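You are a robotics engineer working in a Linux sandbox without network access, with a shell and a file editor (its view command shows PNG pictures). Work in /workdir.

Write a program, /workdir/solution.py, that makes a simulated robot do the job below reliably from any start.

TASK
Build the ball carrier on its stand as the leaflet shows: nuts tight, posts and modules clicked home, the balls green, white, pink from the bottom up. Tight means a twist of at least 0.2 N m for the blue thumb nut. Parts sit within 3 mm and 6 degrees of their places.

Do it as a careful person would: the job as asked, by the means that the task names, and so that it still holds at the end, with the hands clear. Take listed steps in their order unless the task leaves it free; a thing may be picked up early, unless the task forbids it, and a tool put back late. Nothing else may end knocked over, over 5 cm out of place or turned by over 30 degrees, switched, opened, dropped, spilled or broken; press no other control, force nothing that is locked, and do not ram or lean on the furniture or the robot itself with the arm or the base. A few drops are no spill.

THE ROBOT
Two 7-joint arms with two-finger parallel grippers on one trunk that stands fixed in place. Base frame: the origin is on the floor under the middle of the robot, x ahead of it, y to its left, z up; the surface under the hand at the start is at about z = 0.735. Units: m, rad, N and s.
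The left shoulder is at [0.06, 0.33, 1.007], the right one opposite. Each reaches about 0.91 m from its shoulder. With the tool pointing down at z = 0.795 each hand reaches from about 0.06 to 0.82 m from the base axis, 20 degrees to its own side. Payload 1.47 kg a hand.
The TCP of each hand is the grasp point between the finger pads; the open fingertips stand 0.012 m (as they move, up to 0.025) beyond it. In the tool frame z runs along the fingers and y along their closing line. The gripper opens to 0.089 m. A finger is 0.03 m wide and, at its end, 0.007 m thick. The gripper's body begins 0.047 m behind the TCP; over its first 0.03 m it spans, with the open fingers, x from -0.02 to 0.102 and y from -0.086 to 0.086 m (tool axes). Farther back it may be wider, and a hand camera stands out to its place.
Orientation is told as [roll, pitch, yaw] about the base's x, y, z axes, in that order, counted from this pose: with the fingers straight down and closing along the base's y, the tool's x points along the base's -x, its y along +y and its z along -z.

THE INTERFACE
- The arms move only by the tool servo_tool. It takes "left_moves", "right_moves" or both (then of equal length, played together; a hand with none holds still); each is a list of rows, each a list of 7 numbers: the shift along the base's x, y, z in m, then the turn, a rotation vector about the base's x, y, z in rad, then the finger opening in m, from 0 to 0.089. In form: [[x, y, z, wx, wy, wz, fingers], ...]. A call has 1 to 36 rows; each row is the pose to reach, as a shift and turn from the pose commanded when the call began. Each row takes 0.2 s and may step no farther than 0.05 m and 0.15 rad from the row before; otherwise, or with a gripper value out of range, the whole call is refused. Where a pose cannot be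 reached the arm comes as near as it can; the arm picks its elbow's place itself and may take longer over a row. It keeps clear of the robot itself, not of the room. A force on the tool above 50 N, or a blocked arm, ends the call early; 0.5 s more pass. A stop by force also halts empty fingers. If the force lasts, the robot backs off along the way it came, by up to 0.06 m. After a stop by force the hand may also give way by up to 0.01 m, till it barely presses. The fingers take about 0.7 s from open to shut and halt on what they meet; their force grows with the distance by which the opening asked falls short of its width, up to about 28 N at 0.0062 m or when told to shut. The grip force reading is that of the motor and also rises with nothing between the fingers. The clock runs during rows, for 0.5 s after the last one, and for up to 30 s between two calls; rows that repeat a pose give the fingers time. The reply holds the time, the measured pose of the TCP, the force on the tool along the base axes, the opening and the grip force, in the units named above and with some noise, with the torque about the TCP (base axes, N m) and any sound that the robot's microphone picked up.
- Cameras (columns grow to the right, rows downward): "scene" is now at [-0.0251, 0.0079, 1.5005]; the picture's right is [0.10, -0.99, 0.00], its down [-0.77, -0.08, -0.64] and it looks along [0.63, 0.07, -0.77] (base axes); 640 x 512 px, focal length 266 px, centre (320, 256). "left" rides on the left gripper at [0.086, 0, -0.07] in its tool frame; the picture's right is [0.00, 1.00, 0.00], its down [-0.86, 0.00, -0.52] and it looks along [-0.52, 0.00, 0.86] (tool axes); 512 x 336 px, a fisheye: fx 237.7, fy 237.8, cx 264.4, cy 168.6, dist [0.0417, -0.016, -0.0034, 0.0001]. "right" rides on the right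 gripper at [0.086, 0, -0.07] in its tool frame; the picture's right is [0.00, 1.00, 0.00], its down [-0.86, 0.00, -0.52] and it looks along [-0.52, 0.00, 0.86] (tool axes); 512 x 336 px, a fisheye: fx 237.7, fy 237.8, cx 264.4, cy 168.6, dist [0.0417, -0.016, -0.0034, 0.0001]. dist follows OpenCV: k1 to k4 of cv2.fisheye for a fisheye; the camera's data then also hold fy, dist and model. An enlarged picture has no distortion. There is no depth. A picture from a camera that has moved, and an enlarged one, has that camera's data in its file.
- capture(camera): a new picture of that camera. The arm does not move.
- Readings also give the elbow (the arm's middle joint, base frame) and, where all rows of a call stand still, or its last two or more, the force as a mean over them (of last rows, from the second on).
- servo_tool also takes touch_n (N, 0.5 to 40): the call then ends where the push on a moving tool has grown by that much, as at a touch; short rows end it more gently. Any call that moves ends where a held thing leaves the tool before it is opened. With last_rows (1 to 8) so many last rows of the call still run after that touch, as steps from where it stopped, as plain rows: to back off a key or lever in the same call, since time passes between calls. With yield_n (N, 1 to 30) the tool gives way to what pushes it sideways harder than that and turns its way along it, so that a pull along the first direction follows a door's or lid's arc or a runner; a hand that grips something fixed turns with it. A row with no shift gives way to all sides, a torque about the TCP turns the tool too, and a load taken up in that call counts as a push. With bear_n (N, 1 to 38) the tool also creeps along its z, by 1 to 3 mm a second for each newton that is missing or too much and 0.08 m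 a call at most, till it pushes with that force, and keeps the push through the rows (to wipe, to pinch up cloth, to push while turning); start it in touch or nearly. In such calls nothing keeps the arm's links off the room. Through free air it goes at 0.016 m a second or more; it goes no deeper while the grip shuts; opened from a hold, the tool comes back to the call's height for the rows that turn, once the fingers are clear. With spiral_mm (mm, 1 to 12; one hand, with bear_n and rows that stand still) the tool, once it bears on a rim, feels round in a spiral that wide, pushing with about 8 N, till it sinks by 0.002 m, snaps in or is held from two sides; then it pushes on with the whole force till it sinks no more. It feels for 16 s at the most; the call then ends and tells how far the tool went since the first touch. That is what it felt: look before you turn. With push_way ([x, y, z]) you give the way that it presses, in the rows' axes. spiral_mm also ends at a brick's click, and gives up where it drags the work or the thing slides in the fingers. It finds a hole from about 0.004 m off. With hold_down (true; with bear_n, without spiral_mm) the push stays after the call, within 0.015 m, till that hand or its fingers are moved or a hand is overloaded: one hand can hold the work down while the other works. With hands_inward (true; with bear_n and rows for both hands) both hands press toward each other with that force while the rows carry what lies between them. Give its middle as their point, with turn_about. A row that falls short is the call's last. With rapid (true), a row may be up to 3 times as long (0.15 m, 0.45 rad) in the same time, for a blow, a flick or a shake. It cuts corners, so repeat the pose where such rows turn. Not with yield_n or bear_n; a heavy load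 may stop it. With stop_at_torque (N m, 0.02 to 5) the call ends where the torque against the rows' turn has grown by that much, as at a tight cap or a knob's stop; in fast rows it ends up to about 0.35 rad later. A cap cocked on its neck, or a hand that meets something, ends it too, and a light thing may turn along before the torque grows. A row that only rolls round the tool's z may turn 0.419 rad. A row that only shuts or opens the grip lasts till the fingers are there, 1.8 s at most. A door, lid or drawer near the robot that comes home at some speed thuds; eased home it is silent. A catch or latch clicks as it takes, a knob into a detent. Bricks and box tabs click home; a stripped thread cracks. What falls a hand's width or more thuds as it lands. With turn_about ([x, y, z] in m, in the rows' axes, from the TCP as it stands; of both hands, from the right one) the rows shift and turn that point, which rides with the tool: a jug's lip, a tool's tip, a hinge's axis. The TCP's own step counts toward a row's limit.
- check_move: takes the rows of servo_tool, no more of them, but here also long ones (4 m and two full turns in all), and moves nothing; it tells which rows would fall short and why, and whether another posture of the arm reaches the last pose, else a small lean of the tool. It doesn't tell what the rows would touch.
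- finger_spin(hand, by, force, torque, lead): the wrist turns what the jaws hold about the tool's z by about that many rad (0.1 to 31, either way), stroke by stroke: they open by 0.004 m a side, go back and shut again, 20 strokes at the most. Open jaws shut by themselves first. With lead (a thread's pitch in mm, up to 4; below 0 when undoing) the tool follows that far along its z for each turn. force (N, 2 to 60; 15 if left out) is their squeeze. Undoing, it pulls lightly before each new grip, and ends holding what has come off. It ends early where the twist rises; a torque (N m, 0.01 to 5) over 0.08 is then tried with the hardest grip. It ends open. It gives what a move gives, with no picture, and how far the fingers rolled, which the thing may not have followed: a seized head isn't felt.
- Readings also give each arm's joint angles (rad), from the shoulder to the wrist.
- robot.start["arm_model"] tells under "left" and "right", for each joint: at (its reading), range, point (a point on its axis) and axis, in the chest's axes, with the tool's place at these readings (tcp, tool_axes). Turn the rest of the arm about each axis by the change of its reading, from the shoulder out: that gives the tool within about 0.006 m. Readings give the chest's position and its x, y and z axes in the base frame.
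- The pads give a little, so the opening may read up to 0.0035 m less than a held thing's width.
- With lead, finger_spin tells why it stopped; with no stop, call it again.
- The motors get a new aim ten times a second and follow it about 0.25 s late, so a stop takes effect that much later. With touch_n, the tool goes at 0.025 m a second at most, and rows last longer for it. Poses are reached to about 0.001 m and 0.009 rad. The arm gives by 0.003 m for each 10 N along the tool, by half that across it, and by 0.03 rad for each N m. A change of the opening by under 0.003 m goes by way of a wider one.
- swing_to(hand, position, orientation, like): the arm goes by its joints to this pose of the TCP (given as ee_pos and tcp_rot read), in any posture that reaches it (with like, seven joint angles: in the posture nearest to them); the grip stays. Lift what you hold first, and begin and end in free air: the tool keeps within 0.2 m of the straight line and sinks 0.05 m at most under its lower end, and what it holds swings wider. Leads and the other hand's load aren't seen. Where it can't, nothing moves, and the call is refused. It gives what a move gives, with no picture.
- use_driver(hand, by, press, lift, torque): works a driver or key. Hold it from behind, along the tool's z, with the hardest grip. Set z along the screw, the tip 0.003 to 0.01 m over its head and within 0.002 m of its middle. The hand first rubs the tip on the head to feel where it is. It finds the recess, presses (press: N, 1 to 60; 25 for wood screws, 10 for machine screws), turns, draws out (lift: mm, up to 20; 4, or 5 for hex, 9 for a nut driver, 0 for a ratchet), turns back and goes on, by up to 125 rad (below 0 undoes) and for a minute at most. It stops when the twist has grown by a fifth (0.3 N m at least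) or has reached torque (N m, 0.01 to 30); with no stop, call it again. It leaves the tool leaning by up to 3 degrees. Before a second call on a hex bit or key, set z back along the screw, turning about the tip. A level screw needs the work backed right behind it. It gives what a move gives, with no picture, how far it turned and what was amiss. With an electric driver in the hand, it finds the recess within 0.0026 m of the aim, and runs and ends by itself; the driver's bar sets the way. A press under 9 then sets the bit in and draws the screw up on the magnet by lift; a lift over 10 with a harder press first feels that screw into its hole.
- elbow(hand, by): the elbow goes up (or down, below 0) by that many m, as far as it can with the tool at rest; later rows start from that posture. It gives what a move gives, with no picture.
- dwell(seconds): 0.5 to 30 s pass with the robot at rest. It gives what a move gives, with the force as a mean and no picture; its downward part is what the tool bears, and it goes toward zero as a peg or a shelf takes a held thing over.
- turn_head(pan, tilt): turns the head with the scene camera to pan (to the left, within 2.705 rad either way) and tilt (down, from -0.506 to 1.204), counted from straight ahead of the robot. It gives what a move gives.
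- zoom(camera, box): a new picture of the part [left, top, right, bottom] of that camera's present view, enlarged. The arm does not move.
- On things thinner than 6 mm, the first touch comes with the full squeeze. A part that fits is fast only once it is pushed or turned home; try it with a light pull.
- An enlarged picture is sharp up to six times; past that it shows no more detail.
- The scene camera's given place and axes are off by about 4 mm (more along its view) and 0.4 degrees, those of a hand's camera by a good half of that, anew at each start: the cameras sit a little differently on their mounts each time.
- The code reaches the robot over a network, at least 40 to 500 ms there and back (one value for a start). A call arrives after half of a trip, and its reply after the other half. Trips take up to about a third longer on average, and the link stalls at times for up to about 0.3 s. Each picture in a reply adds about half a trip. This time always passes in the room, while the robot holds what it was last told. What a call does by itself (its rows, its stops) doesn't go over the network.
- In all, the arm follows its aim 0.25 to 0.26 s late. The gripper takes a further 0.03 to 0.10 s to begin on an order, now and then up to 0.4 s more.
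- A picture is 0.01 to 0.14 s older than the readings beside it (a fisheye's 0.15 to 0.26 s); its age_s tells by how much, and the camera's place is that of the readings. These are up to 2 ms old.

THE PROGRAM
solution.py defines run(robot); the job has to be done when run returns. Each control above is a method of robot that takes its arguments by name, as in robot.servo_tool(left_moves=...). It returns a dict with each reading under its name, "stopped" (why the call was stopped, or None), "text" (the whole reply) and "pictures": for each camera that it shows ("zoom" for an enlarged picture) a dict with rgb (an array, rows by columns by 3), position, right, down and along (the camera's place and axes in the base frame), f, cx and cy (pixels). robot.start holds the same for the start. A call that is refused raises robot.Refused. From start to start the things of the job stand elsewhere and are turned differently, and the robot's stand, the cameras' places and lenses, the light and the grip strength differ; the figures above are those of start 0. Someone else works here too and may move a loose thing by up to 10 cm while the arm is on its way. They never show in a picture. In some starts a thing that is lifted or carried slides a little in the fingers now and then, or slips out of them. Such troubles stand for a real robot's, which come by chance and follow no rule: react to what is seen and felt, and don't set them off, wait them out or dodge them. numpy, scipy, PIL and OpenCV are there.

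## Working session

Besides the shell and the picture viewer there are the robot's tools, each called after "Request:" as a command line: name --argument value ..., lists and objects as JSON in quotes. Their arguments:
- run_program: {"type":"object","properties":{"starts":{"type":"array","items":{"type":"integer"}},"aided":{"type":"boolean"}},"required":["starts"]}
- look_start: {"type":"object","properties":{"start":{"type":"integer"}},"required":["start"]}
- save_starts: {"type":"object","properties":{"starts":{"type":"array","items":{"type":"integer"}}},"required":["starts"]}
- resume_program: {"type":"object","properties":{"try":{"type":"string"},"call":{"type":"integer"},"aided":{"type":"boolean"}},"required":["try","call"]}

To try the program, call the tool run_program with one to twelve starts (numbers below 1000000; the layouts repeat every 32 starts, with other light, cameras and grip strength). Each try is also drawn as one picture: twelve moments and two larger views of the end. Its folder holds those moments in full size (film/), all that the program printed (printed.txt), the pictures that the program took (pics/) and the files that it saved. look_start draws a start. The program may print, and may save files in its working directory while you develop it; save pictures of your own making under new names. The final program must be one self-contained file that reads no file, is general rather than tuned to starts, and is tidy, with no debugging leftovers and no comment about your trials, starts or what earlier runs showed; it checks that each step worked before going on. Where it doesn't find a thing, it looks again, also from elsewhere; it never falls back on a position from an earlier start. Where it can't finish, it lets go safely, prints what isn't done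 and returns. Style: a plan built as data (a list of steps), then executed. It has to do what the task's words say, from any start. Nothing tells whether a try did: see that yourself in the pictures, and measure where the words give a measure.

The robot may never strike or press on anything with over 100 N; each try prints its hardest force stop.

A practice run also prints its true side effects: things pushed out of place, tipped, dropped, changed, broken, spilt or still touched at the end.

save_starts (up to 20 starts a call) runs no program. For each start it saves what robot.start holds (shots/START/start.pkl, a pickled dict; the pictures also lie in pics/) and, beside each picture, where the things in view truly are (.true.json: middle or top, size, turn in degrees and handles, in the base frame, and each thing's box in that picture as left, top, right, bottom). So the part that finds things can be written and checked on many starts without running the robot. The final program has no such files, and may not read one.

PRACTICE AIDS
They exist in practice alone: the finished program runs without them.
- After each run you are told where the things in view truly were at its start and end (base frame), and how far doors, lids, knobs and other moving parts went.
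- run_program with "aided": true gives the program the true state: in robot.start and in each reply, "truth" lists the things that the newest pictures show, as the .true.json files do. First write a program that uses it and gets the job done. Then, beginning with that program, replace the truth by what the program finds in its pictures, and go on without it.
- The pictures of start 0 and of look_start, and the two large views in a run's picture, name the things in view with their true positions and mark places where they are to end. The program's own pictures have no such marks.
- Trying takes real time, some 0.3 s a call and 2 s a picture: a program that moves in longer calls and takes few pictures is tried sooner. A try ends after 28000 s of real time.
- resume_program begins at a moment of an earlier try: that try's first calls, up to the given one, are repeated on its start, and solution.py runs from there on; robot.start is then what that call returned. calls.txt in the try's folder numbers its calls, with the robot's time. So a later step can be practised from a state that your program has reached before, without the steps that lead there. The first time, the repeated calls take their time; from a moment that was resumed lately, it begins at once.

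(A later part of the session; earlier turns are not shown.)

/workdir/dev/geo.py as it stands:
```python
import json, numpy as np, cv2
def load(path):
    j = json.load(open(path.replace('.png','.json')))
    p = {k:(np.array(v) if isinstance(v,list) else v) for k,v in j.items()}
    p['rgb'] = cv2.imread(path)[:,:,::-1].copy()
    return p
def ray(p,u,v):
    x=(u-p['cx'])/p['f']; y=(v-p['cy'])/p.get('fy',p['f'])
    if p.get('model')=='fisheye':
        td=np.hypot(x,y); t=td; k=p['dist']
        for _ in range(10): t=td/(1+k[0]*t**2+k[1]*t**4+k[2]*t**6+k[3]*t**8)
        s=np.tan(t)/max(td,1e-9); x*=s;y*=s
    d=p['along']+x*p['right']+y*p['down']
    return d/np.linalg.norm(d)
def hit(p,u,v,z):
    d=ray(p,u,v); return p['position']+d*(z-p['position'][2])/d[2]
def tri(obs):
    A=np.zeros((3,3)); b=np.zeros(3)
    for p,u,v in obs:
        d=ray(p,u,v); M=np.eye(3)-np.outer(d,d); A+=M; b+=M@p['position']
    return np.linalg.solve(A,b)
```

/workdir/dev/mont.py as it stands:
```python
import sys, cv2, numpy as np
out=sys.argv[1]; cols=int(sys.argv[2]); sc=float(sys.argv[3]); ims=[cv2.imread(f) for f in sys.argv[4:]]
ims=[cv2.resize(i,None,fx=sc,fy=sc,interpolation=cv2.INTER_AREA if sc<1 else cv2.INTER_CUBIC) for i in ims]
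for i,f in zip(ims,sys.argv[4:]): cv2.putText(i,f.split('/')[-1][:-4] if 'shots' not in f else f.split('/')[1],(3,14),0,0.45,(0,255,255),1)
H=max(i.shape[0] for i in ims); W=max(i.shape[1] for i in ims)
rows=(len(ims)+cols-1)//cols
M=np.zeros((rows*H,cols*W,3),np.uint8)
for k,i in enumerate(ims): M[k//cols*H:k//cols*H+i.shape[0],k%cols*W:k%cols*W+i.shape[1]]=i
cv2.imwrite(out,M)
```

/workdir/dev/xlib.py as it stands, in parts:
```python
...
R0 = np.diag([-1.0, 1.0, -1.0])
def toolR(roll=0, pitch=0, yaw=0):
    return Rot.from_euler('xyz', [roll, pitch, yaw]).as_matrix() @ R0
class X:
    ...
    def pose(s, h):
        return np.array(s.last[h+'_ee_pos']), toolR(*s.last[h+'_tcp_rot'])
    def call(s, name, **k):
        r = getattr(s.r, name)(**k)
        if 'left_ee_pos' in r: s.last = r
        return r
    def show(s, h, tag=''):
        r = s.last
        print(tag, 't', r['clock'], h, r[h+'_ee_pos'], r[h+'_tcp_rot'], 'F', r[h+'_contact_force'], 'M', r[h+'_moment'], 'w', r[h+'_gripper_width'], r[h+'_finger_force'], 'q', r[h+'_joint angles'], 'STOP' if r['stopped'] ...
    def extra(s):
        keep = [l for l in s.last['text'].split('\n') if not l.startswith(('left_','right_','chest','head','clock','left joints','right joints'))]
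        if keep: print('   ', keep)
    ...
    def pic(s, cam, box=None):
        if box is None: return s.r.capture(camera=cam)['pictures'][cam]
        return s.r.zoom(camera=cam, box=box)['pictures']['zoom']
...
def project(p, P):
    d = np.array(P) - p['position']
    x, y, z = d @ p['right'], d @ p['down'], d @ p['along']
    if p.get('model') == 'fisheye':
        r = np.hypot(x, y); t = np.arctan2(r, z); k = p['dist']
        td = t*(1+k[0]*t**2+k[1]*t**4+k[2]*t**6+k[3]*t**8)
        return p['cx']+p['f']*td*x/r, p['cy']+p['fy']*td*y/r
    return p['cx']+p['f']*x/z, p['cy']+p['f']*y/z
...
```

```bash
cd /workdir; sed -e 's/ M \[[^]]*\]//' runs/006_start0/printed.txt | cut -c1-190 | head -70; python dev/mont.py /tmp/m.png 2 1 runs/006_start0/pics/*zoom.png
```

```text
 t 1.5 left [0.4524, 0.1502, 0.9514] [0.002, 0.002, 0.002] F [0.5, -0.7, -0.2] w 0.0886 0.1 q [0.691, -0.11, -0.253, 2.206, -0.033, 1.045, -2.684]  
 t 4.5 right [0.399, -0.1494, 0.9997] [1.203, -0.002, 0.002] F [0.4, -0.5, -0.7] w 0.0888 0.1 q [1.405, -1.379, -1.375, 2.663, -0.229, 0.681, -2.801]  
 t 8.6 left [0.4505, 0.151, 0.9498] [0.002, -0.002, 1.574] F [0.0, 0.1, 0.6] w 0.0886 0.2 q [0.585, -0.113, -0.15, 2.215, -0.021, 1.04, -1.122]  
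 t 10.4 left [0.4504, 0.1508, 0.9498] [0.002, -0.002, 1.571] F [0.3, 0.1, -0.4] w 0.0886 0.1 q [0.586, -0.113, -0.15, 2.215, -0.021, 1.04, -1.124]  
 t 13.5 left [0.4504, 0.1508, 0.9499] [0.002, -0.002, 1.571] F [-0.1, -0.2, 0.1] w 0.0501 0.0 q [0.586, -0.113, -0.15, 2.215, -0.021, 1.04, -1.124]  
 t 16.7 left [0.4504, 0.1508, 0.9498] [0.002, -0.002, 1.571] F [-0.2, 0.1, 0.2] w 0.0121 0.0 q [0.586, -0.113, -0.15, 2.215, -0.021, 1.04, -1.124]  
 t 21.3 left [0.4502, 0.1511, 0.9497] [0.0, -0.002, -0.002] F [0.0, 0.3, -0.9] w 0.0121 0.1 q [0.648, -0.117, -0.209, 2.22, -0.028, 1.035, -2.691]  
 t 24.8 right [0.3497, -0.3497, 1.0498] [0.0, -0.003, -0.007] F [-0.3, -0.2, 0.1] w 0.0888 0.1 q [1.002, -0.948, -0.672, 2.337, -0.532, 1.621, -2.597]  
 t 29.0 left [0.4204, 0.0897, 0.7743] [-0.002, 0.002, 1.569] F [-0.2, -0.4, 0.4] w 0.0888 0.0 q [0.792, 0.241, -0.197, 2.386, 0.096, 0.52, -1.054]  
 t 32.9 left [0.4197, 0.0898, 0.7475] [0.0, 0.002, 1.569] F [-1.1, -0.5, -0.1] w 0.0887 0.3 q [0.775, 0.314, -0.173, 2.388, 0.126, 0.447, -1.077] STOP stopped in row 15 (left hand): the forc
    ["stopped in row 15 (left hand): the force on the tool changed by as much as was asked; the commanded pose now lies on the row's line, as far along as the tool got"]
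dw t 34.2 left [0.4197, 0.0898, 0.7475] [0.0, 0.002, 1.569] F [0.0, -0.4, 0.0] w 0.0887 0.1 q [0.775, 0.314, -0.173, 2.388, 0.126, 0.445, -1.077]  
 t 35.8 left [0.42, 0.0889, 0.776] [-0.002, 0.002, 1.569] F [0.0, 0.3, -0.1] w 0.0696 0.1 q [0.785, 0.236, -0.188, 2.386, 0.089, 0.525, -1.047]  
 t 39.1 left [0.4196, 0.0886, 0.7539] [0.0, 0.002, 1.569] F [-0.1, 0.5, 0.1] w 0.0696 0.0 q [0.771, 0.297, -0.171, 2.386, 0.112, 0.464, -1.063] STOP stopped in row 13 (left hand): the force 
    ["stopped in row 13 (left hand): the force on the tool changed by as much as was asked; the commanded pose now lies on the row's line, as far along as the tool got"]
dw t 40.5 left [0.4197, 0.0895, 0.7538] [0.0, 0.002, 1.569] F [0.5, -0.2, -0.3] w 0.0696 0.0 q [0.77, 0.295, -0.171, 2.388, 0.112, 0.463, -1.066]  
 t 42.1 left [0.4203, 0.0899, 0.7754] [0.0, 0.002, 1.578] F [-0.3, 0.1, -0.6] w 0.0537 0.0 q [0.777, 0.236, -0.183, 2.386, 0.086, 0.524, -1.038]  
 t 45.2 left [0.4213, 0.0898, 0.7573] [0.0, 0.0, 1.578] F [0.7, -0.5, 1.2] w 0.0537 0.4 q [0.764, 0.288, -0.168, 2.384, 0.105, 0.475, -1.054] STOP stopped in row 11 (left hand): the force on
    ["stopped in row 11 (left hand): the force on the tool changed by as much as was asked; the commanded pose now lies on the row's line, as far along as the tool got"]
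dw t 46.5 left [0.4213, 0.0898, 0.7573] [0.0, 0.002, 1.578] F [0.2, -0.5, 0.4] w 0.0537 0.5 q [0.764, 0.288, -0.168, 2.384, 0.105, 0.475, -1.054]  
 t 48.1 left [0.4186, 0.0897, 0.775] [0.0, 0.002, 1.569] F [0.4, 0.0, -1.0] w 0.0334 0.2 q [0.77, 0.234, -0.175, 2.391, 0.082, 0.52, -1.042]  
 t 50.8 left [0.4189, 0.089, 0.7598] [0.0, 0.0, 1.569] F [0.1, -0.1, 0.0] w 0.0334 0.0 q [0.763, 0.278, -0.162, 2.389, 0.096, 0.48, -1.052] STOP stopped in row 9 (left hand): the force on th
    ["stopped in row 9 (left hand): the force on the tool changed by as much as was asked; the commanded pose now lies on the row's line, as far along as the tool got"]
dw t 52.1 left [0.4199, 0.0892, 0.7598] [0.0, 0.0, 1.569] F [0.0, -0.6, 0.7] w 0.0334 0.1 q [0.761, 0.279, -0.162, 2.386, 0.098, 0.48, -1.054]  
 t 53.7 left [0.4193, 0.0901, 0.7742] [0.0, 0.002, 1.569] F [0.0, -0.9, 0.0] w 0.0257 0.0 q [0.763, 0.236, -0.169, 2.389, 0.08, 0.52, -1.044]  
 t 56.5 left [0.4191, 0.0899, 0.7601] [0.0, 0.0, 1.569] F [0.2, 0.7, 0.3] w 0.0257 0.2 q [0.756, 0.276, -0.157, 2.389, 0.094, 0.48, -1.052] STOP stopped in row 9 (left hand): the force on th
    ["stopped in row 9 (left hand): the force on the tool changed by as much as was asked; the commanded pose now lies on the row's line, as far along as the tool got"]
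dw t 57.8 left [0.4191, 0.09, 0.7601] [0.0, 0.0, 1.569] F [-0.5, -1.3, 0.0] w 0.0257 0.1 q [0.756, 0.276, -0.157, 2.391, 0.094, 0.48, -1.052]  
 t 59.5 left [0.4201, 0.0916, 0.7742] [0.0, 0.0, 1.569] F [-0.5, 0.2, 0.6] w 0.0134 0.1 q [0.756, 0.236, -0.164, 2.389, 0.079, 0.52, -1.045]  
 t 62.3 left [0.4214, 0.0897, 0.7602] [0.0, 0.0, 1.569] F [0.1, -0.2, 0.9] w 0.0134 0.0 q [0.747, 0.281, -0.152, 2.382, 0.091, 0.483, -1.052] STOP stopped in row 10 (left hand): the force on
    ["stopped in row 10 (left hand): the force on the tool changed by as much as was asked; the commanded pose now lies on the row's line, as far along as the tool got"]
dw t 63.6 left [0.4213, 0.0907, 0.7603] [0.0, 0.0, 1.569] F [0.4, 0.4, -0.2] w 0.0134 0.1 q [0.745, 0.279, -0.154, 2.384, 0.091, 0.482, -1.054]  
 t 65.3 left [0.4195, 0.0909, 0.7745] [0.0, 0.0, 1.569] F [0.5, -0.3, -0.5] w 0.0002 22.3 q [0.75, 0.234, -0.159, 2.391, 0.075, 0.52, -1.04]  
 t 68.0 left [0.4185, 0.09, 0.7594] [0.0, 0.0, 1.569] F [0.5, 1.3, 0.6] w 0.0002 22.9 q [0.745, 0.276, -0.147, 2.393, 0.087, 0.478, -1.047] STOP stopped in row 10 (left hand): the force on t
    ["stopped in row 10 (left hand): the force on the tool changed by as much as was asked; the commanded pose now lies on the row's line, as far along as the tool got"]
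dw t 69.3 left [0.4185, 0.09, 0.7594] [0.0, 0.0, 1.569] F [-0.3, -0.3, 0.3] w 0.0002 23.3 q [0.745, 0.276, -0.147, 2.393, 0.087, 0.476, -1.047]  
 t 70.9 left [0.5011, 0.1027, 0.8496] [0.002, 0.0, 1.569] F [1.0, 0.0, -0.4] w 0.0002 22.6 q [0.651, 0.244, -0.183, 2.1, 0.063, 0.803, -1.141]  
dw t 72.3 left [0.5011, 0.1023, 0.85] [0.0, 0.0, 1.569] F [-0.1, 0.4, -0.3] w 0.0002 22.3 q [0.653, 0.243, -0.183, 2.101, 0.061, 0.803, -1.141]  
dw t 73.6 left [0.5012, 0.1023, 0.85] [0.0, 0.0, 1.569] F [-0.1, -0.4, -0.4] w 0.0002 22.4 q [0.653, 0.243, -0.183, 2.101, 0.061, 0.803, -1.141]  
dw t 74.9 left [0.5012, 0.1023, 0.85] [0.0, 0.0, 1.569] F [1.0, 0.2, -0.7] w 0.0002 22.7 q [0.653, 0.243, -0.183, 2.101, 0.061, 0.803, -1.141]  
[0.0003, 0, 0] t 75.9 left [0.5012, 0.1013, 0.85] [0.0, 0.0, 1.569] F [0.3, 0.2, 0.8] w 0.0002 23.1 q [0.653, 0.244, -0.182, 2.098, 0.061, 0.803, -1.14]  
[0.0003, 0, 0] t 77.0 left [0.5012, 0.1014, 0.8501] [0.0, 0.0, 1.569] F [0.3, -0.3, -0.5] w 0.0002 22.6 q [0.653, 0.244, -0.182, 2.098, 0.061, 0.803, -1.14]  
[0.0003, 0, 0] t 78.0 left [0.5022, 0.1008, 0.8498] [0.0, 0.002, 1.569] F [0.1, 0.2, -0.2] w 0.0002 22.4 q [0.653, 0.248, -0.182, 2.094, 0.063, 0.803, -1.14]  
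[0.0003, 0, 0] t 79.1 left [0.502, 0.101, 0.8495] [0.0, 0.0, 1.569] F [0.2, -0.6, 0.2] w 0.0002 22.3 q [0.653, 0.248, -0.182, 2.096, 0.063, 0.803, -1.14]  
[-0.0003, 0, 0] t 80.2 left [0.5012, 0.0999, 0.8507] [0.0, 0.002, 1.569] F [0.0, 0.8, -0.6] w 0.0002 22.7 q [0.654, 0.244, -0.182, 2.096, 0.061, 0.805, -1.136]  
[-0.0003, 0, 0] t 81.2 left [0.5012, 0.1, 0.8491] [0.0, 0.0, 1.569] F [-0.3, -1.1, 0.0] w 0.0002 22.6 q [0.654, 0.248, -0.18, 2.096, 0.061, 0.803, -1.136]  
[-0.0003, 0, 0] t 82.2 left [0.5013, 0.0999, 0.8494] [0.0, 0.0, 1.569] F [0.2, -0.3, 0.0] w 0.0002 23.0 q [0.654, 0.248, -0.18, 2.096, 0.061, 0.801, -1.136]  
[-0.0003, 0, 0] t 83.2 left [0.5013, 0.0999, 0.8493] [0.0, 0.0, 1.569] F [0.3, -0.2, 0.5] w 0.0002 22.8 q [0.654, 0.248, -0.18, 2.096, 0.061, 0.801, -1.136]  
[0, 0.0003, 0] t 84.2 left [0.5013, 0.0999, 0.8493] [0.0, 0.0, 1.569] F [0.2, -0.4, -0.4] w 0.0002 23.0 q [0.654, 0.248, -0.18, 2.096, 0.061, 0.801, -1.136]  
[0, 0.0003, 0] t 85.2 left [0.5012, 0.101, 0.8493] [0.0, 0.0, 1.569] F [-0.1, -0.7, 0.0] w 0.0002 22.9 q [0.653, 0.246, -0.182, 2.1, 0.061, 0.801, -1.138]  
[0, 0.0003, 0] t 86.2 left [0.5012, 0.1009, 0.8493] [0.0, 0.0, 1.569] F [-0.1, 0.0, 0.2] w 0.0002 22.7 q [0.653, 0.246, -0.182, 2.1, 0.061, 0.801, -1.138]  
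[0, 0.0003, 0] t 87.2 left [0.5012, 0.1009, 0.8493] [0.0, 0.0, 1.569] F [0.7, 0.5, -0.2] w 0.0002 22.9 q [0.653, 0.246, -0.182, 2.1, 0.061, 0.801, -1.138]  
[0, -0.0003, 0] t 88.2 left [0.5012, 0.1009, 0.8493] [0.0, 0.0, 1.569] F [0.5, -0.3, 0.7] w 0.0002 22.5 q [0.653, 0.246, -0.182, 2.1, 0.061, 0.801, -1.138]  
[0, -0.0003, 0] t 89.2 left [0.5012, 0.1008, 0.8493] [0.0, 0.0, 1.569] F [0.1, 0.4, 0.0] w 0.0002 23.2 q [0.653, 0.246, -0.182, 2.1, 0.061, 0.801, -1.138]  
[0, -0.0003, 0] t 90.3 left [0.5011, 0.1, 0.8492] [0.0, 0.0, 1.569] F [-0.4, -0.6, 0.3] w 0.0002 22.8 q [0.654, 0.248, -0.18, 2.096, 0.061, 0.801, -1.136]  
[0, -0.0003, 0] t 91.4 left [0.5012, 0.1001, 0.8492] [0.0, 0.0, 1.569] F [0.7, -0.4, 0.5] w 0.0002 22.7 q [0.654, 0.248, -0.18, 2.098, 0.061, 0.801, -1.136]  
[0, 0, 0.003] t 92.4 left [0.5011, 0.1001, 0.8492] [0.0, 0.0, 1.578] F [-0.3, 0.1, 0.4] w 0.0002 22.9 q [0.654, 0.248, -0.182, 2.098, 0.063, 0.801, -1.127]  
[0, 0, 0.003] t 93.4 left [0.5011, 0.1001, 0.8492] [0.0, 0.0, 1.578] F [0.4, 0.8, 0.2] w 0.0002 22.8 q [0.654, 0.248, -0.182, 2.098, 0.063, 0.801, -1.127]  
[0, 0, 0.003] t 94.4 left [0.5012, 0.1001, 0.8492] [0.0, 0.0, 1.578] F [0.5, 0.5, 0.7] w 0.0002 22.5 q [0.654, 0.248, -0.182, 2.098, 0.063, 0.801, -1.127]  
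[0.003, 0, 0] t 95.4 left [0.5013, 0.0994, 0.8496] [0.0, -0.005, 1.585] F [0.5, 0.1, -0.7] w 0.0002 22.5 q [0.66, 0.25, -0.183, 2.091, 0.056, 0.806, -1.114]  
[0.003, 0, 0] t 96.4 left [0.5012, 0.1004, 0.8482] [0.0, -0.005, 1.585] F [-0.9, 0.1, 0.5] w 0.0002 22.8 q [0.656, 0.251, -0.182, 2.096, 0.058, 0.803, -1.115]  
[0.003, 0, 0] t 97.4 left [0.5013, 0.1002, 0.8484] [0.0, -0.005, 1.585] F [-0.2, 0.4, -0.4] w 0.0002 22.8 q [0.656, 0.251, -0.182, 2.094, 0.058, 0.803, -1.115]  
{'stopped': None, 'text': 'left hand would fall short: row 2 (row 2: the arm is stretched; short by 0.161 m and 0.0 rad; no clear posture reaches the last pose from here)', 'left hand would 
{'stopped': None, 'text': 'left hand would fall short: row 1 (row 1: joint 7 at its end (1 is at the shoulder); short by 0.001 m and 0.192 rad; another posture of the arm reaches the last po
{'stopped': None, 'text': 'every row is in reach', 'every row is in reach': '', 'pictures': {}}
```

View /tmp/m.png

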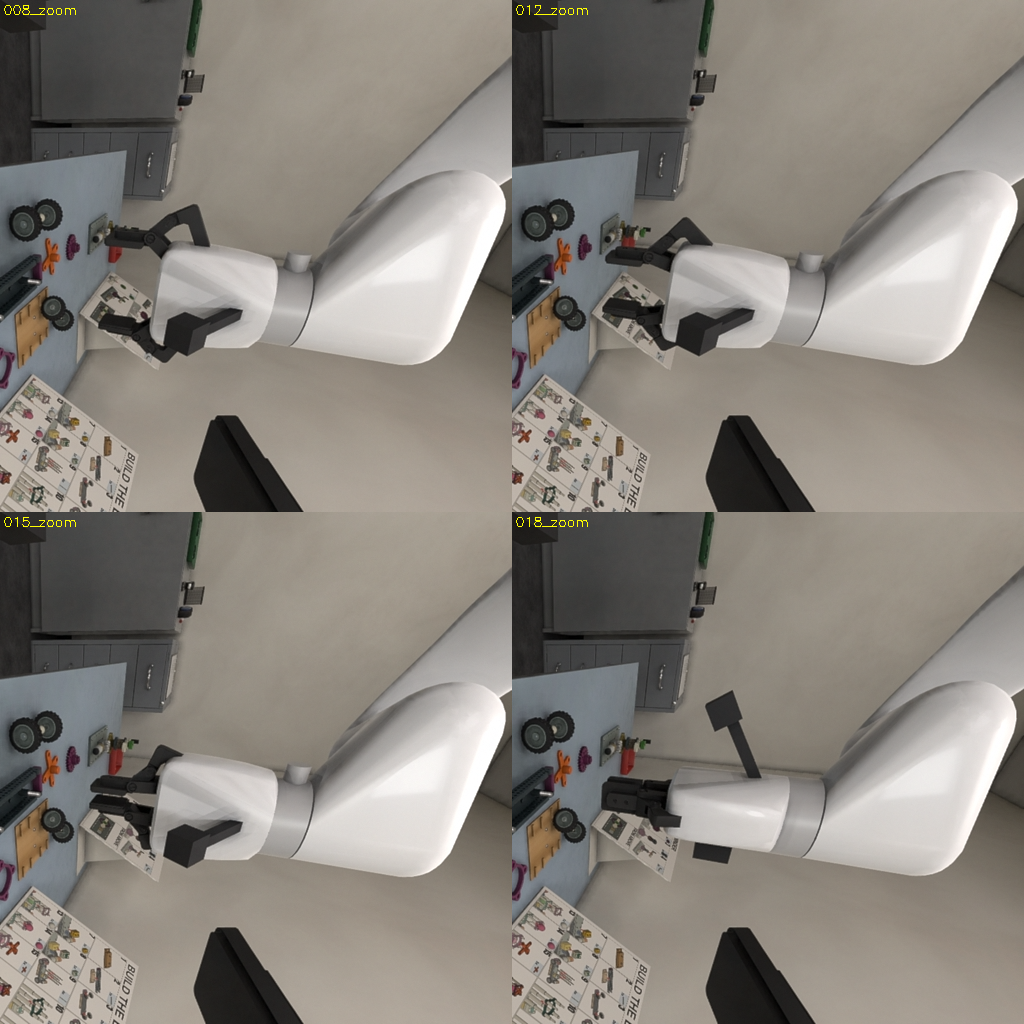

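```bash
cd /workdir; cat runs/005_start0/pics/0*_zoom.json | head -c 700; echo
cat > dev/xlib2.py <<'EOF'
SH = {'left': np.array([0.06,0.33,1.007]), 'right': np.array([0.06,-0.33,1.007])}
def az(h,p): return np.arctan2(p[1]-SH[h][1], p[0]-SH[h][0])
def split(R):
    z = R[:,2]; ax = np.cross([0,0,-1.0], z); s = np.linalg.norm(ax)
    lean = ax/s*np.arctan2(s,-z[2]) if s>1e-9 else np.zeros(3)
    M = Rot.from_rotvec(-lean).as_matrix() @ R @ R0
    return np.arctan2(M[1,0],M[0,0]), lean
def join(yaw, lean): return Rot.from_rotvec(lean).as_matrix() @ toolR(0,0,yaw)
def travel(x, h, p, R, w=None):
    p0,Rc = x.pose(h); p=np.array(p,float)
    y0,l0 = split(Rc); y1,l1 = split(R)
    j7 = x.last[h+'_joint angles'][6]
    psi0 = np.pi + (j7 if h=='left' else -j7)
    y0 = y0 + 2*np.pi*np.round((psi0+az(h,p0)-y0)/(2*np.pi))
    y1 = az(h,p) + (y1-az(h,p))%(2*np.pi)
    n = int(np.ceil(max(np.linalg.norm(p-p0)/0.04, (abs(y1-y0)+np.linalg.norm(l1-l0))/0.13, 1)))
    if w is not None: x.w[h]=w
    pb,Rb = p0,Rc
    for a in range(0,n,20):
        rows=[]
        for i in range(a+1,min(n,a+20)+1):
            t=i/n; pp=p0+(p-p0)*t; RR=join(y0+(y1-y0)*t,l0+(l1-l0)*t)
            rows.append([*map(float,pp-pb),*map(float,Rot.from_matrix(RR@Rb.T).as_rotvec()),x.w[h]])
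        if a+20>=n: rows+= [rows[-1]]*2
        x.call('servo_tool', **{h+'_moves':rows}); pb,Rb=pp,RR
        x.extra()
    x.show(h)
def view(x,h,P,yaw,elev,dist,rad,pitch=0):
    R = toolR(0,pitch,yaw)
    c = np.array(P)+dist*np.array([-np.cos(elev)*np.cos(yaw),-np.cos(elev)*np.sin(yaw),np.sin(elev)])
    travel(x,h,c-R@np.array([0.086,0,-0.07]),R)
    p,R = x.pose(h); cam = dict(robot_start_pics[h])
    cam['position']=p+R@np.array([0.086,0,-0.07]); cam['right']=R[:,1]; cam['down']=R@np.array([-0.8557,0,-0.5174]); cam['along']=R@np.array([-0.5174,0,0.8557])
    u,v=project(cam,P); half=cam['f']*np.arctan(rad/dist)
    b=[max(0,int(u-half)),max(0,int(v-half)),min(512,int(u+half)),min(336,int(v+half))]
    z=x.pic(h,b)
    LOG.append(dict(hand=h,tool=(p,R),box=b,P=P,pic=z))
LOG=[]
robot_start_pics={}
EOF
cat > dev/e1.py <<'EOF'
import pickle
def run(robot):
    x = X(robot); robot_start_pics.update(robot.start['pictures'])
    T = {}
    for t in robot.start['truth']: T.setdefault(t['name'],[]).append(t)
    travel(x,'right',[0.35,-0.45,1.05],toolR(0,0,-0.6))
    def shots(h,name,P,rad,views):
        for yaw,el,d in views:
            view(x,h,P,np.radians(yaw),np.radians(el),d,rad); LOG[-1]['name']=name
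    d=T['cart deck'][0]['centre']
    shots('left','deck',d,0.14,[(0,70,0.26),(90,70,0.26),(180,70,0.26),(270,70,0.26)])
    for dy in (0.07,-0.07):
        shots('left','deck',[d[0],d[1]+dy,d[2]],0.075,[(10,72,0.19)])
    c=T['cart chassis'][0]['centre']
    for dy in (0.07,-0.07):
        shots('left','chassis',[c[0],c[1]+dy,c[2]],0.08,[(60,72,0.2),(60,45,0.24)])
    for n,r in (('teal rack frame',0.06),('rack cross',0.06),('battery block',0.045),('headlamp',0.04)):
        shots('left',n,T[n][0]['centre'],r,[(40,76,0.18),(130,45,0.22),(220,45,0.22)])
    shots('left','purple',T['purple rack frame'][0]['centre'],0.06,[(10,72,0.19),(10,45,0.24)])
    shots('left','wheelset',T['wheelset'][1]['centre'],0.075,[(20,72,0.2),(80,45,0.24)])
    shots('left','stand',[0.51,0.17,0.75],0.1,[(0,72,0.22),(0,45,0.24),(90,50,0.24)])
    shots('left','nut',T['blue thumb nut'][1]['centre'],0.03,[(0,70,0.18),(0,45,0.22)])
    travel(x,'left',[0.35,0.5,1.05],toolR(0,0,0.9))
    shots('right','deck',d,0.14,[(0,70,0.26),(-90,70,0.26),(-180,70,0.26),(90,70,0.26)])
    for n,r in (('drive motor',0.06),('receiver block',0.045)):
        shots('right',n,T[n][0]['centre'],r,[(-10,76,0.18),(-80,45,0.22),(-190,45,0.22)])
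    shots('right','posts',[0.57,-0.12,0.82],0.13,[(0,40,0.3),(-40,40,0.3)])
    pickle.dump(LOG,open('survey8.pkl','wb'))
EOF
cat dev/xlib.py dev/xlib2.py dev/e1.py > solution.py
```

```text
{"position": [0.5619, 0.2697, 1.0019], "right": [0.0, 1.0, 0.0018], "down": [0.5485, -0.0014, 0.8362], "along": [0.8362, 0.0009, -0.5485], "f": 1555.4, "cx": 359.2, "cy": -343.3, "age_s": 0.179}{"position": [0.5618, 0.2697, 1.0019], "right": [0.0002, 1.0, 0.0017], "down": [0.5483, -0.0015, 0.8363], "along": [0.8363, 0.0007, -0.5483], "f": 1421.1, "cx": 685.5, "cy": -309.9, "age_s": 0.174}{"position": [0.5618, 0.2697, 1.0019], "right": [0.0002, 1.0, 0.0017], "down": [0.5483, -0.0015, 0.8363], "along": [0.8363, 0.0007, -0.5483], "f": 1535.4, "cx": 696.2, "cy": 76.4, "age_s": 0.182}{"position": [0.5618, 0.2696, 1.0019], "right": [0.0002, 1.0, 0.0018], "down": [0.5483, -0.0015, 0.8363], "along":
```

Request:
run_program --starts '[8]' --aided true

```text
start 8: the program ran to its end; ended at 224 s after 96 calls; force stops 0; side effects: none; picture: runs/007_start8/film.png
truly, at the start (base frame, m): cart chassis middle [0.445, 0.471, 0.758], turned -91.0 degrees; wheelset middle [0.531, 0.58, 0.765], turned -5.0 degrees; wheelset middle [0.569, 0.361, 0.763], turned -102.0 degrees; cart deck middle [0.427, 0.044, 0.743], turned -95.0 degrees; teal rack frame middle [0.328, 0.304, 0.74], turned 26.0 degrees; purple rack frame middle [0.616, 0.287, 0.74], turned -69.0 degrees; green cargo ball middle [0.309, -0.208, 0.761], turned 119.0 degrees; white cargo ball middle [0.308, -0.022, 0.761], turned 129.0 degrees; pink cargo ball middle [0.486, -0.232, 0.761], turned -55.0 degrees; rack cross middle [0.322, 0.414, 0.747], turned -63.0 degrees; blue thumb nut middle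 [0.582, 0.07, 0.742], turned -149.0 degrees; blue thumb nut middle [0.615, 0.174, 0.742], turned -65.0 degrees; drive motor middle [0.391, -0.126, 0.752], turned -80.0 degrees; battery block middle [0.332, 0.139, 0.75], turned -120.0 degrees; receiver block middle [0.289, -0.116, 0.746], turned -19.0 degrees; headlamp middle [0.298, 0.05, 0.75], turned 79.0 degrees
truly, at the end (base frame, m): cart chassis middle [0.445, 0.471, 0.758], turned -91.0 degrees; wheelset middle [0.531, 0.58, 0.765], turned -5.0 degrees; wheelset middle [0.569, 0.361, 0.763], turned -102.0 degrees; cart deck middle [0.427, 0.044, 0.743], turned -95.0 degrees; teal rack frame middle [0.328, 0.304, 0.74], turned 26.0 degrees; purple rack frame middle [0.616, 0.287, 0.74], turned -69.0 degrees; green cargo ball middle [0.309, -0.208, 0.761], turned 119.0 degrees; white cargo ball middle [0.308, -0.022, 0.761], turned 129.0 degrees; pink cargo ball middle [0.486, -0.232, 0.761], turned -55.0 degrees; rack cross middle [0.322, 0.414, 0.747], turned -63.0 degrees; blue thumb nut middle [0.582, 0.07, 0.742], turned -149.0 degrees; blue thumb nut middle [0.615, 0.174, 0.742], turned -65.0 degrees; drive motor middle [0.391, -0.126, 0.752], turned -80.0 degrees; battery block middle [0.332, 0.139, 0.75], turned -120.0 degrees; receiver block middle [0.289, -0.116, 0.746], turned -19.0 degrees; headlamp middle [0.298, 0.05, 0.75], turned 79.0 degrees
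2, -0.02, 0.01] w 0.0887 0.0 q [0.159, 0.567, 0.124, 1.634, -0.073, 0.941, -2.831]  
 t 152.0 left [0.5455, 0.1744, 0.828] [0.002, 0.002, -0.005] F [0.0, -0.8, -0.9] M [-0.03, 0.01, -0.01] w 0.0887 0.0 q [0.199, 0.321, 0.117, 2.059, -0.056, 0.764, -2.796]  
 t 156.3 left [0.3491, 0.4992, 1.0496] [0.002, -0.001, 0.902] F [-0.9, 0.0, -0.1] M [-0.01, 0.0, 0.0] w 0.0887 0.1 q [-0.208, -0.511, -0.25, 2.265, -0.126, 1.375, -2.642]  
 t 160.3 right [0.4244, 0.0435, 0.9178] [0.001, -0.002, 0.004] F [0.1, -0.4, -0.4] M [0.0, -0.02, -0.03] w 0.0889 0.0 q [0.679, 0.218, 0.127, 1.918, -0.033, 1.004, -2.323]  
 t 165.1 right [0.4269, 0.0467, 0.9177] [0.0, -0.002, -1.572] F [-0.5, 0.0, 0.4] M [-0.02, -0.03, -0.01] w 0.0889 0.1 q [0.789, 0.232, 0.01, 1.897, -0.003, 1.014, -0.766]  
 t 169.8 right [0.4301, 0.0439, 0.9174] [-0.002, -0.002, 3.14] F [-0.3, 1.1, -0.6] M [0.01, 0.01, -0.02] w 0.0889 0.1 q [0.897, 0.234, -0.115, 1.897, 0.035, 1.012, 0.766]  
 t 174.7 right [0.4271, 0.0408, 0.9171] [0.002, 0.005, 1.565] F [0.1, -0.2, -0.6] M [0.0, 0.0, -0.03] w 0.0889 0.1 q [1.073, 0.234, -0.304, 1.909, 0.079, 1.018, 2.313]  
 t 184.8 right [0.4331, -0.1332, 0.8567] [0.002, 0.002, -0.167] F [0.1, 0.0, 0.1] M [-0.01, 0.06, 0.02] w 0.0889 0.0 q [0.62, 0.007, -0.134, 2.379, 0.003, 0.756, -2.492]  
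 t 189.1 right [0.3778, -0.0569, 0.8371] [-0.007, -0.005, -1.398] F [-0.2, -0.2, 0.7] M [0.0, -0.02, -0.03] w 0.0889 0.1 q [0.726, 0.045, -0.016, 2.4, 0.0, 0.705, -1.033]  
 t 194.2 right [0.4604, -0.1394, 0.8381] [0.004, 0.003, 2.965] F [0.0, 0.5, 0.4] M [0.02, -0.03, 0.0] w 0.0889 0.2 q [0.625, 0.11, -0.18, 2.318, 0.023, 0.714, 0.604]  
 t 202.2 right [0.3304, -0.122, 0.85] [-0.002, -0.002, -0.174] F [-0.5, -0.3, -0.2] M [0.04, 0.01, 0.02] w 0.0889 0.1 q [0.843, -0.243, -0.192, 2.663, -0.075, 0.719, -2.255]  
 t 206.5 right [0.277, -0.048, 0.8316] [0.0, 0.002, -1.396] F [0.1, -0.6, -0.3] M [0.0, 0.01, 0.03] w 0.0889 0.1 q [0.813, -0.141, 0.105, 2.634, 0.024, 0.648, -0.85]  
 t 211.7 right [0.3575, -0.1277, 0.8322] [0.002, -0.005, 2.965] F [-1.4, -0.1, -0.5] M [-0.01, -0.03, 0.01] w 0.0889 0.1 q [0.483, -0.127, 0.113, 2.615, 0.028, 0.658, 0.752]  
 t 220.1 right [0.4263, -0.1202, 0.943] [0.002, 0.003, 0.0] F [-0.1, 0.3, 0.0] M [-0.01, 0.02, 0.01] w 0.0889 0.0 q [0.663, -0.129, -0.14, 2.253, -0.017, 1.019, -2.609]  
 t 223.4 right [0.4587, -0.0278, 0.9417] [-0.002, 0.002, -0.696] F [0.0, -0.6, 0.5] M [-0.01, -0.02, 0.05] w 0.0889 0.0 q [0.709, 0.127, -0.065, 1.963, 0.01, 1.054, -1.806]
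```

```bash
cd /workdir; ls runs/007_start8; grep -v '^ t ' runs/007_start8/printed.txt | cut -c1-200
```

```text
calls.txt
film
film.png
pics
printed.txt
solution.py
survey8.pkl
```

```bash
cd /workdir; python - <<'EOF'
import pickle, cv2, numpy as np
L=pickle.load(open('runs/007_start8/survey8.pkl','rb'))
ims=[]
for i,l in enumerate(L):
    im=cv2.resize(l['pic']['rgb'][::-1,::-1,::-1],(240,240),interpolation=cv2.INTER_AREA)
    cv2.putText(im,f"{i} {l['name']}",(3,14),0,0.45,(0,255,255),1); ims.append(im)
while len(ims)%8: ims.append(ims[0]*0)
cv2.imwrite('/tmp/m.png',np.vstack([np.hstack(ims[i:i+8]) for i in range(0,len(ims),8)]))
EOF
```

```text
(no output)
```

View /tmp/m.png

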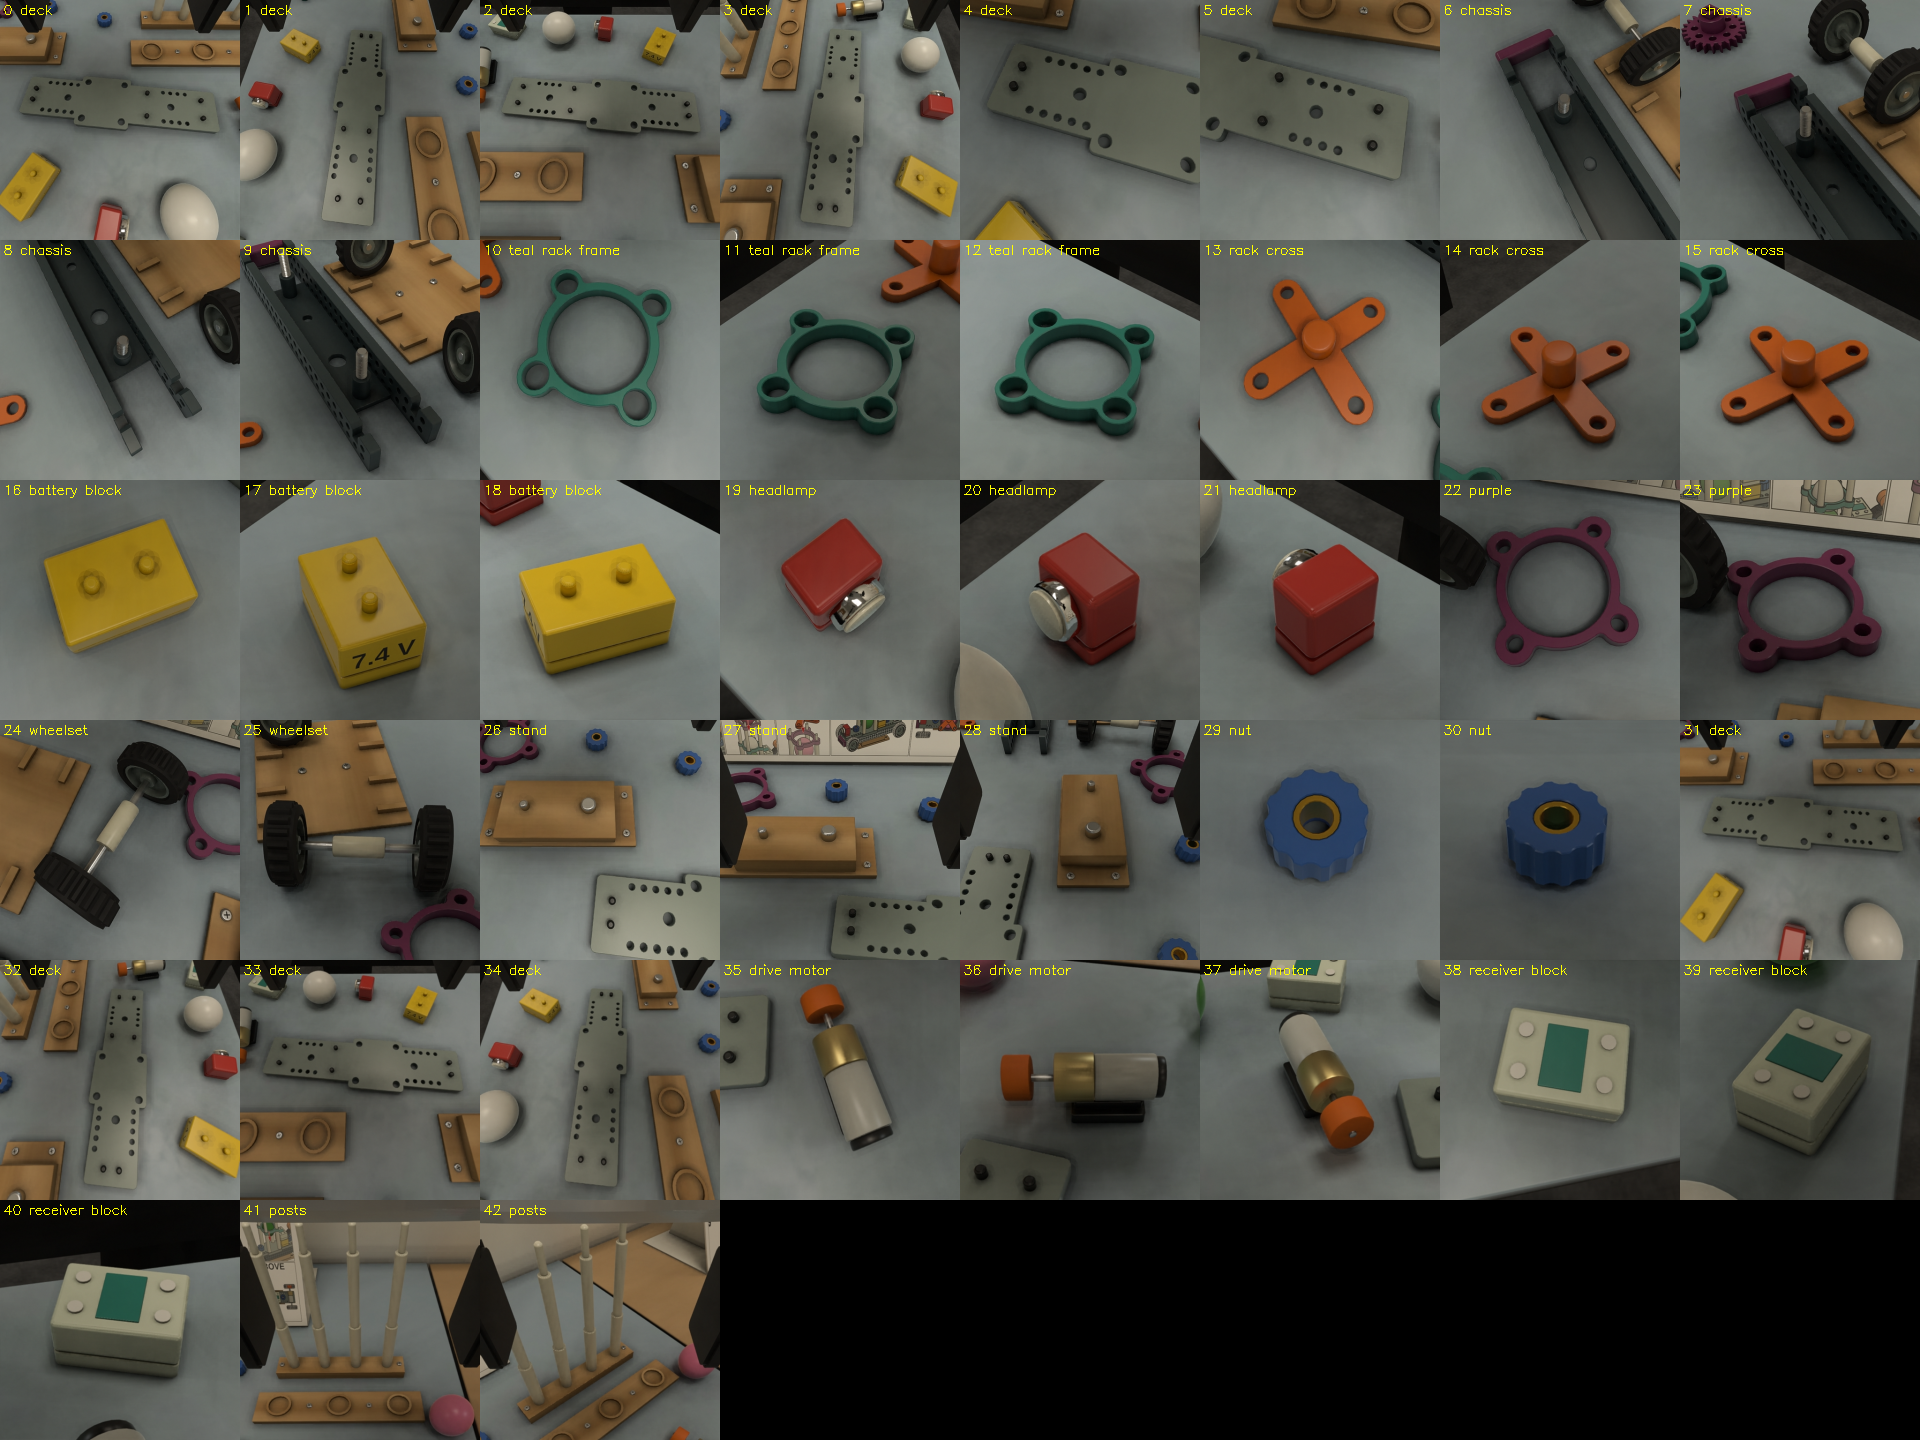

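```bash
cd /workdir; cat > dev/orth.py <<'EOF'
import numpy as np, cv2
def orth(p, origin, ex, ey, xr, yr, s=4, grid=10):
    xs=np.arange(xr[0],xr[1],1/s); ys=np.arange(yr[1],yr[0],-1/s)
    X,Y=np.meshgrid(xs,ys)
    P=np.array(origin)+X[...,None]*np.array(ex)/1000+Y[...,None]*np.array(ey)/1000
    d=P-p['position']; z=d@p['along']
    u=p['cx']+p['f']*(d@p['right'])/z-0.5; v=p['cy']+p['f']*(d@p['down'])/z-0.5
    im=cv2.remap(p['rgb'],u.astype('f'),v.astype('f'),cv2.INTER_CUBIC)[:,:,::-1].copy()
    im=(255*(im/255.)**0.7).astype(np.uint8)
    o=im.copy()
    for x in range(int(np.ceil(xr[0]/grid))*grid,xr[1],grid):
        c=int((x-xr[0])*s); cv2.line(o,(c,0),(c,im.shape[0]),(0,255,255) if x else (0,0,255),1)
        if x%20==0: cv2.putText(im,str(x),(c-8,10),0,0.35,(255,255,255),1); cv2.putText(o,str(x),(c-8,10),0,0.35,(255,255,255),1)
    for y in range(int(np.ceil(yr[0]/grid))*grid,yr[1],grid):
        c=int((yr[1]-y)*s); cv2.line(o,(0,c),(im.shape[1],c),(0,255,255) if y else (0,0,255),1)
        if y%20==0: cv2.putText(im,str(y),(0,c),0,0.35,(255,255,255),1); cv2.putText(o,str(y),(0,c),0,0.35,(255,255,255),1)
    return cv2.addWeighted(im,0.7,o,0.3,0)
def ax(yaw):
    a=np.radians(yaw); return np.array([np.cos(a),np.sin(a),0]),np.array([-np.sin(a),np.cos(a),0])
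def pack(ims,W=1600):
    rows=[];cur=[];w=0
    for i in ims:
        if w+i.shape[1]>W: rows.append(cur);cur=[];w=0
        cur.append(i);w+=i.shape[1]
    rows.append(cur); out=[]
    for r in rows:
        H=max(i.shape[0] for i in r); M=np.zeros((H,W,3),np.uint8); w=0
        for i in r: M[:i.shape[0],w:w+i.shape[1]]=i; w+=i.shape[1]
        out.append(M)
    return np.vstack(out)
EOF
python - <<'EOF'
import sys; sys.path.insert(0,'dev')
from orth import *; import pickle
L=pickle.load(open('runs/007_start8/survey8.pkl','rb')); P=[l['pic'] for l in L]
Z=[0,0,1]
ims=[orth(P[0],[0.427,0.044,0.743],*ax(-95),(-140,140),(-42,42),5),
 orth(P[6],[0.445,0.471,0.759],*ax(-91),(-145,0),(-35,35),5),orth(P[8],[0.445,0.471,0.759],*ax(-91),(0,145),(-35,35),5),
 orth(P[26],[0.51,0.19,0.757],*ax(-90),(-80,90),(-45,45),4),
 orth(P[24],[0.569,0.361,0.7625],*ax(-12),(-65,65),(-35,35),5),
 orth(P[10],[0.328,0.304,0.745],*ax(26),(-40,40),(-40,40),5),orth(P[22],[0.616,0.287,0.745],*ax(-69),(-40,40),(-40,40),5),orth(P[13],[0.322,0.414,0.741],*ax(-63),(-40,40),(-40,40),5),
 orth(P[19],[0.298,0.05,0.765],*ax(79),(-25,25),(-25,25),6),
 orth(P[36],[0.391,-0.126,0.7575],ax(-80)[1],np.array([0,0,0.707])+0.707*ax(-80)[0],(-50,50),(-30,20),5),
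 orth(P[41],[0.565,-0.115,0.735],[0,-1,0],Z,(-100,100),(0,215),2),
 orth(P[38],[0.289,-0.116,0.757],*ax(-19),(-25,25),(-30,30),6),
]
cv2.imwrite('/tmp/m.png',pack(ims))
EOF
```

```text
(no output)
```

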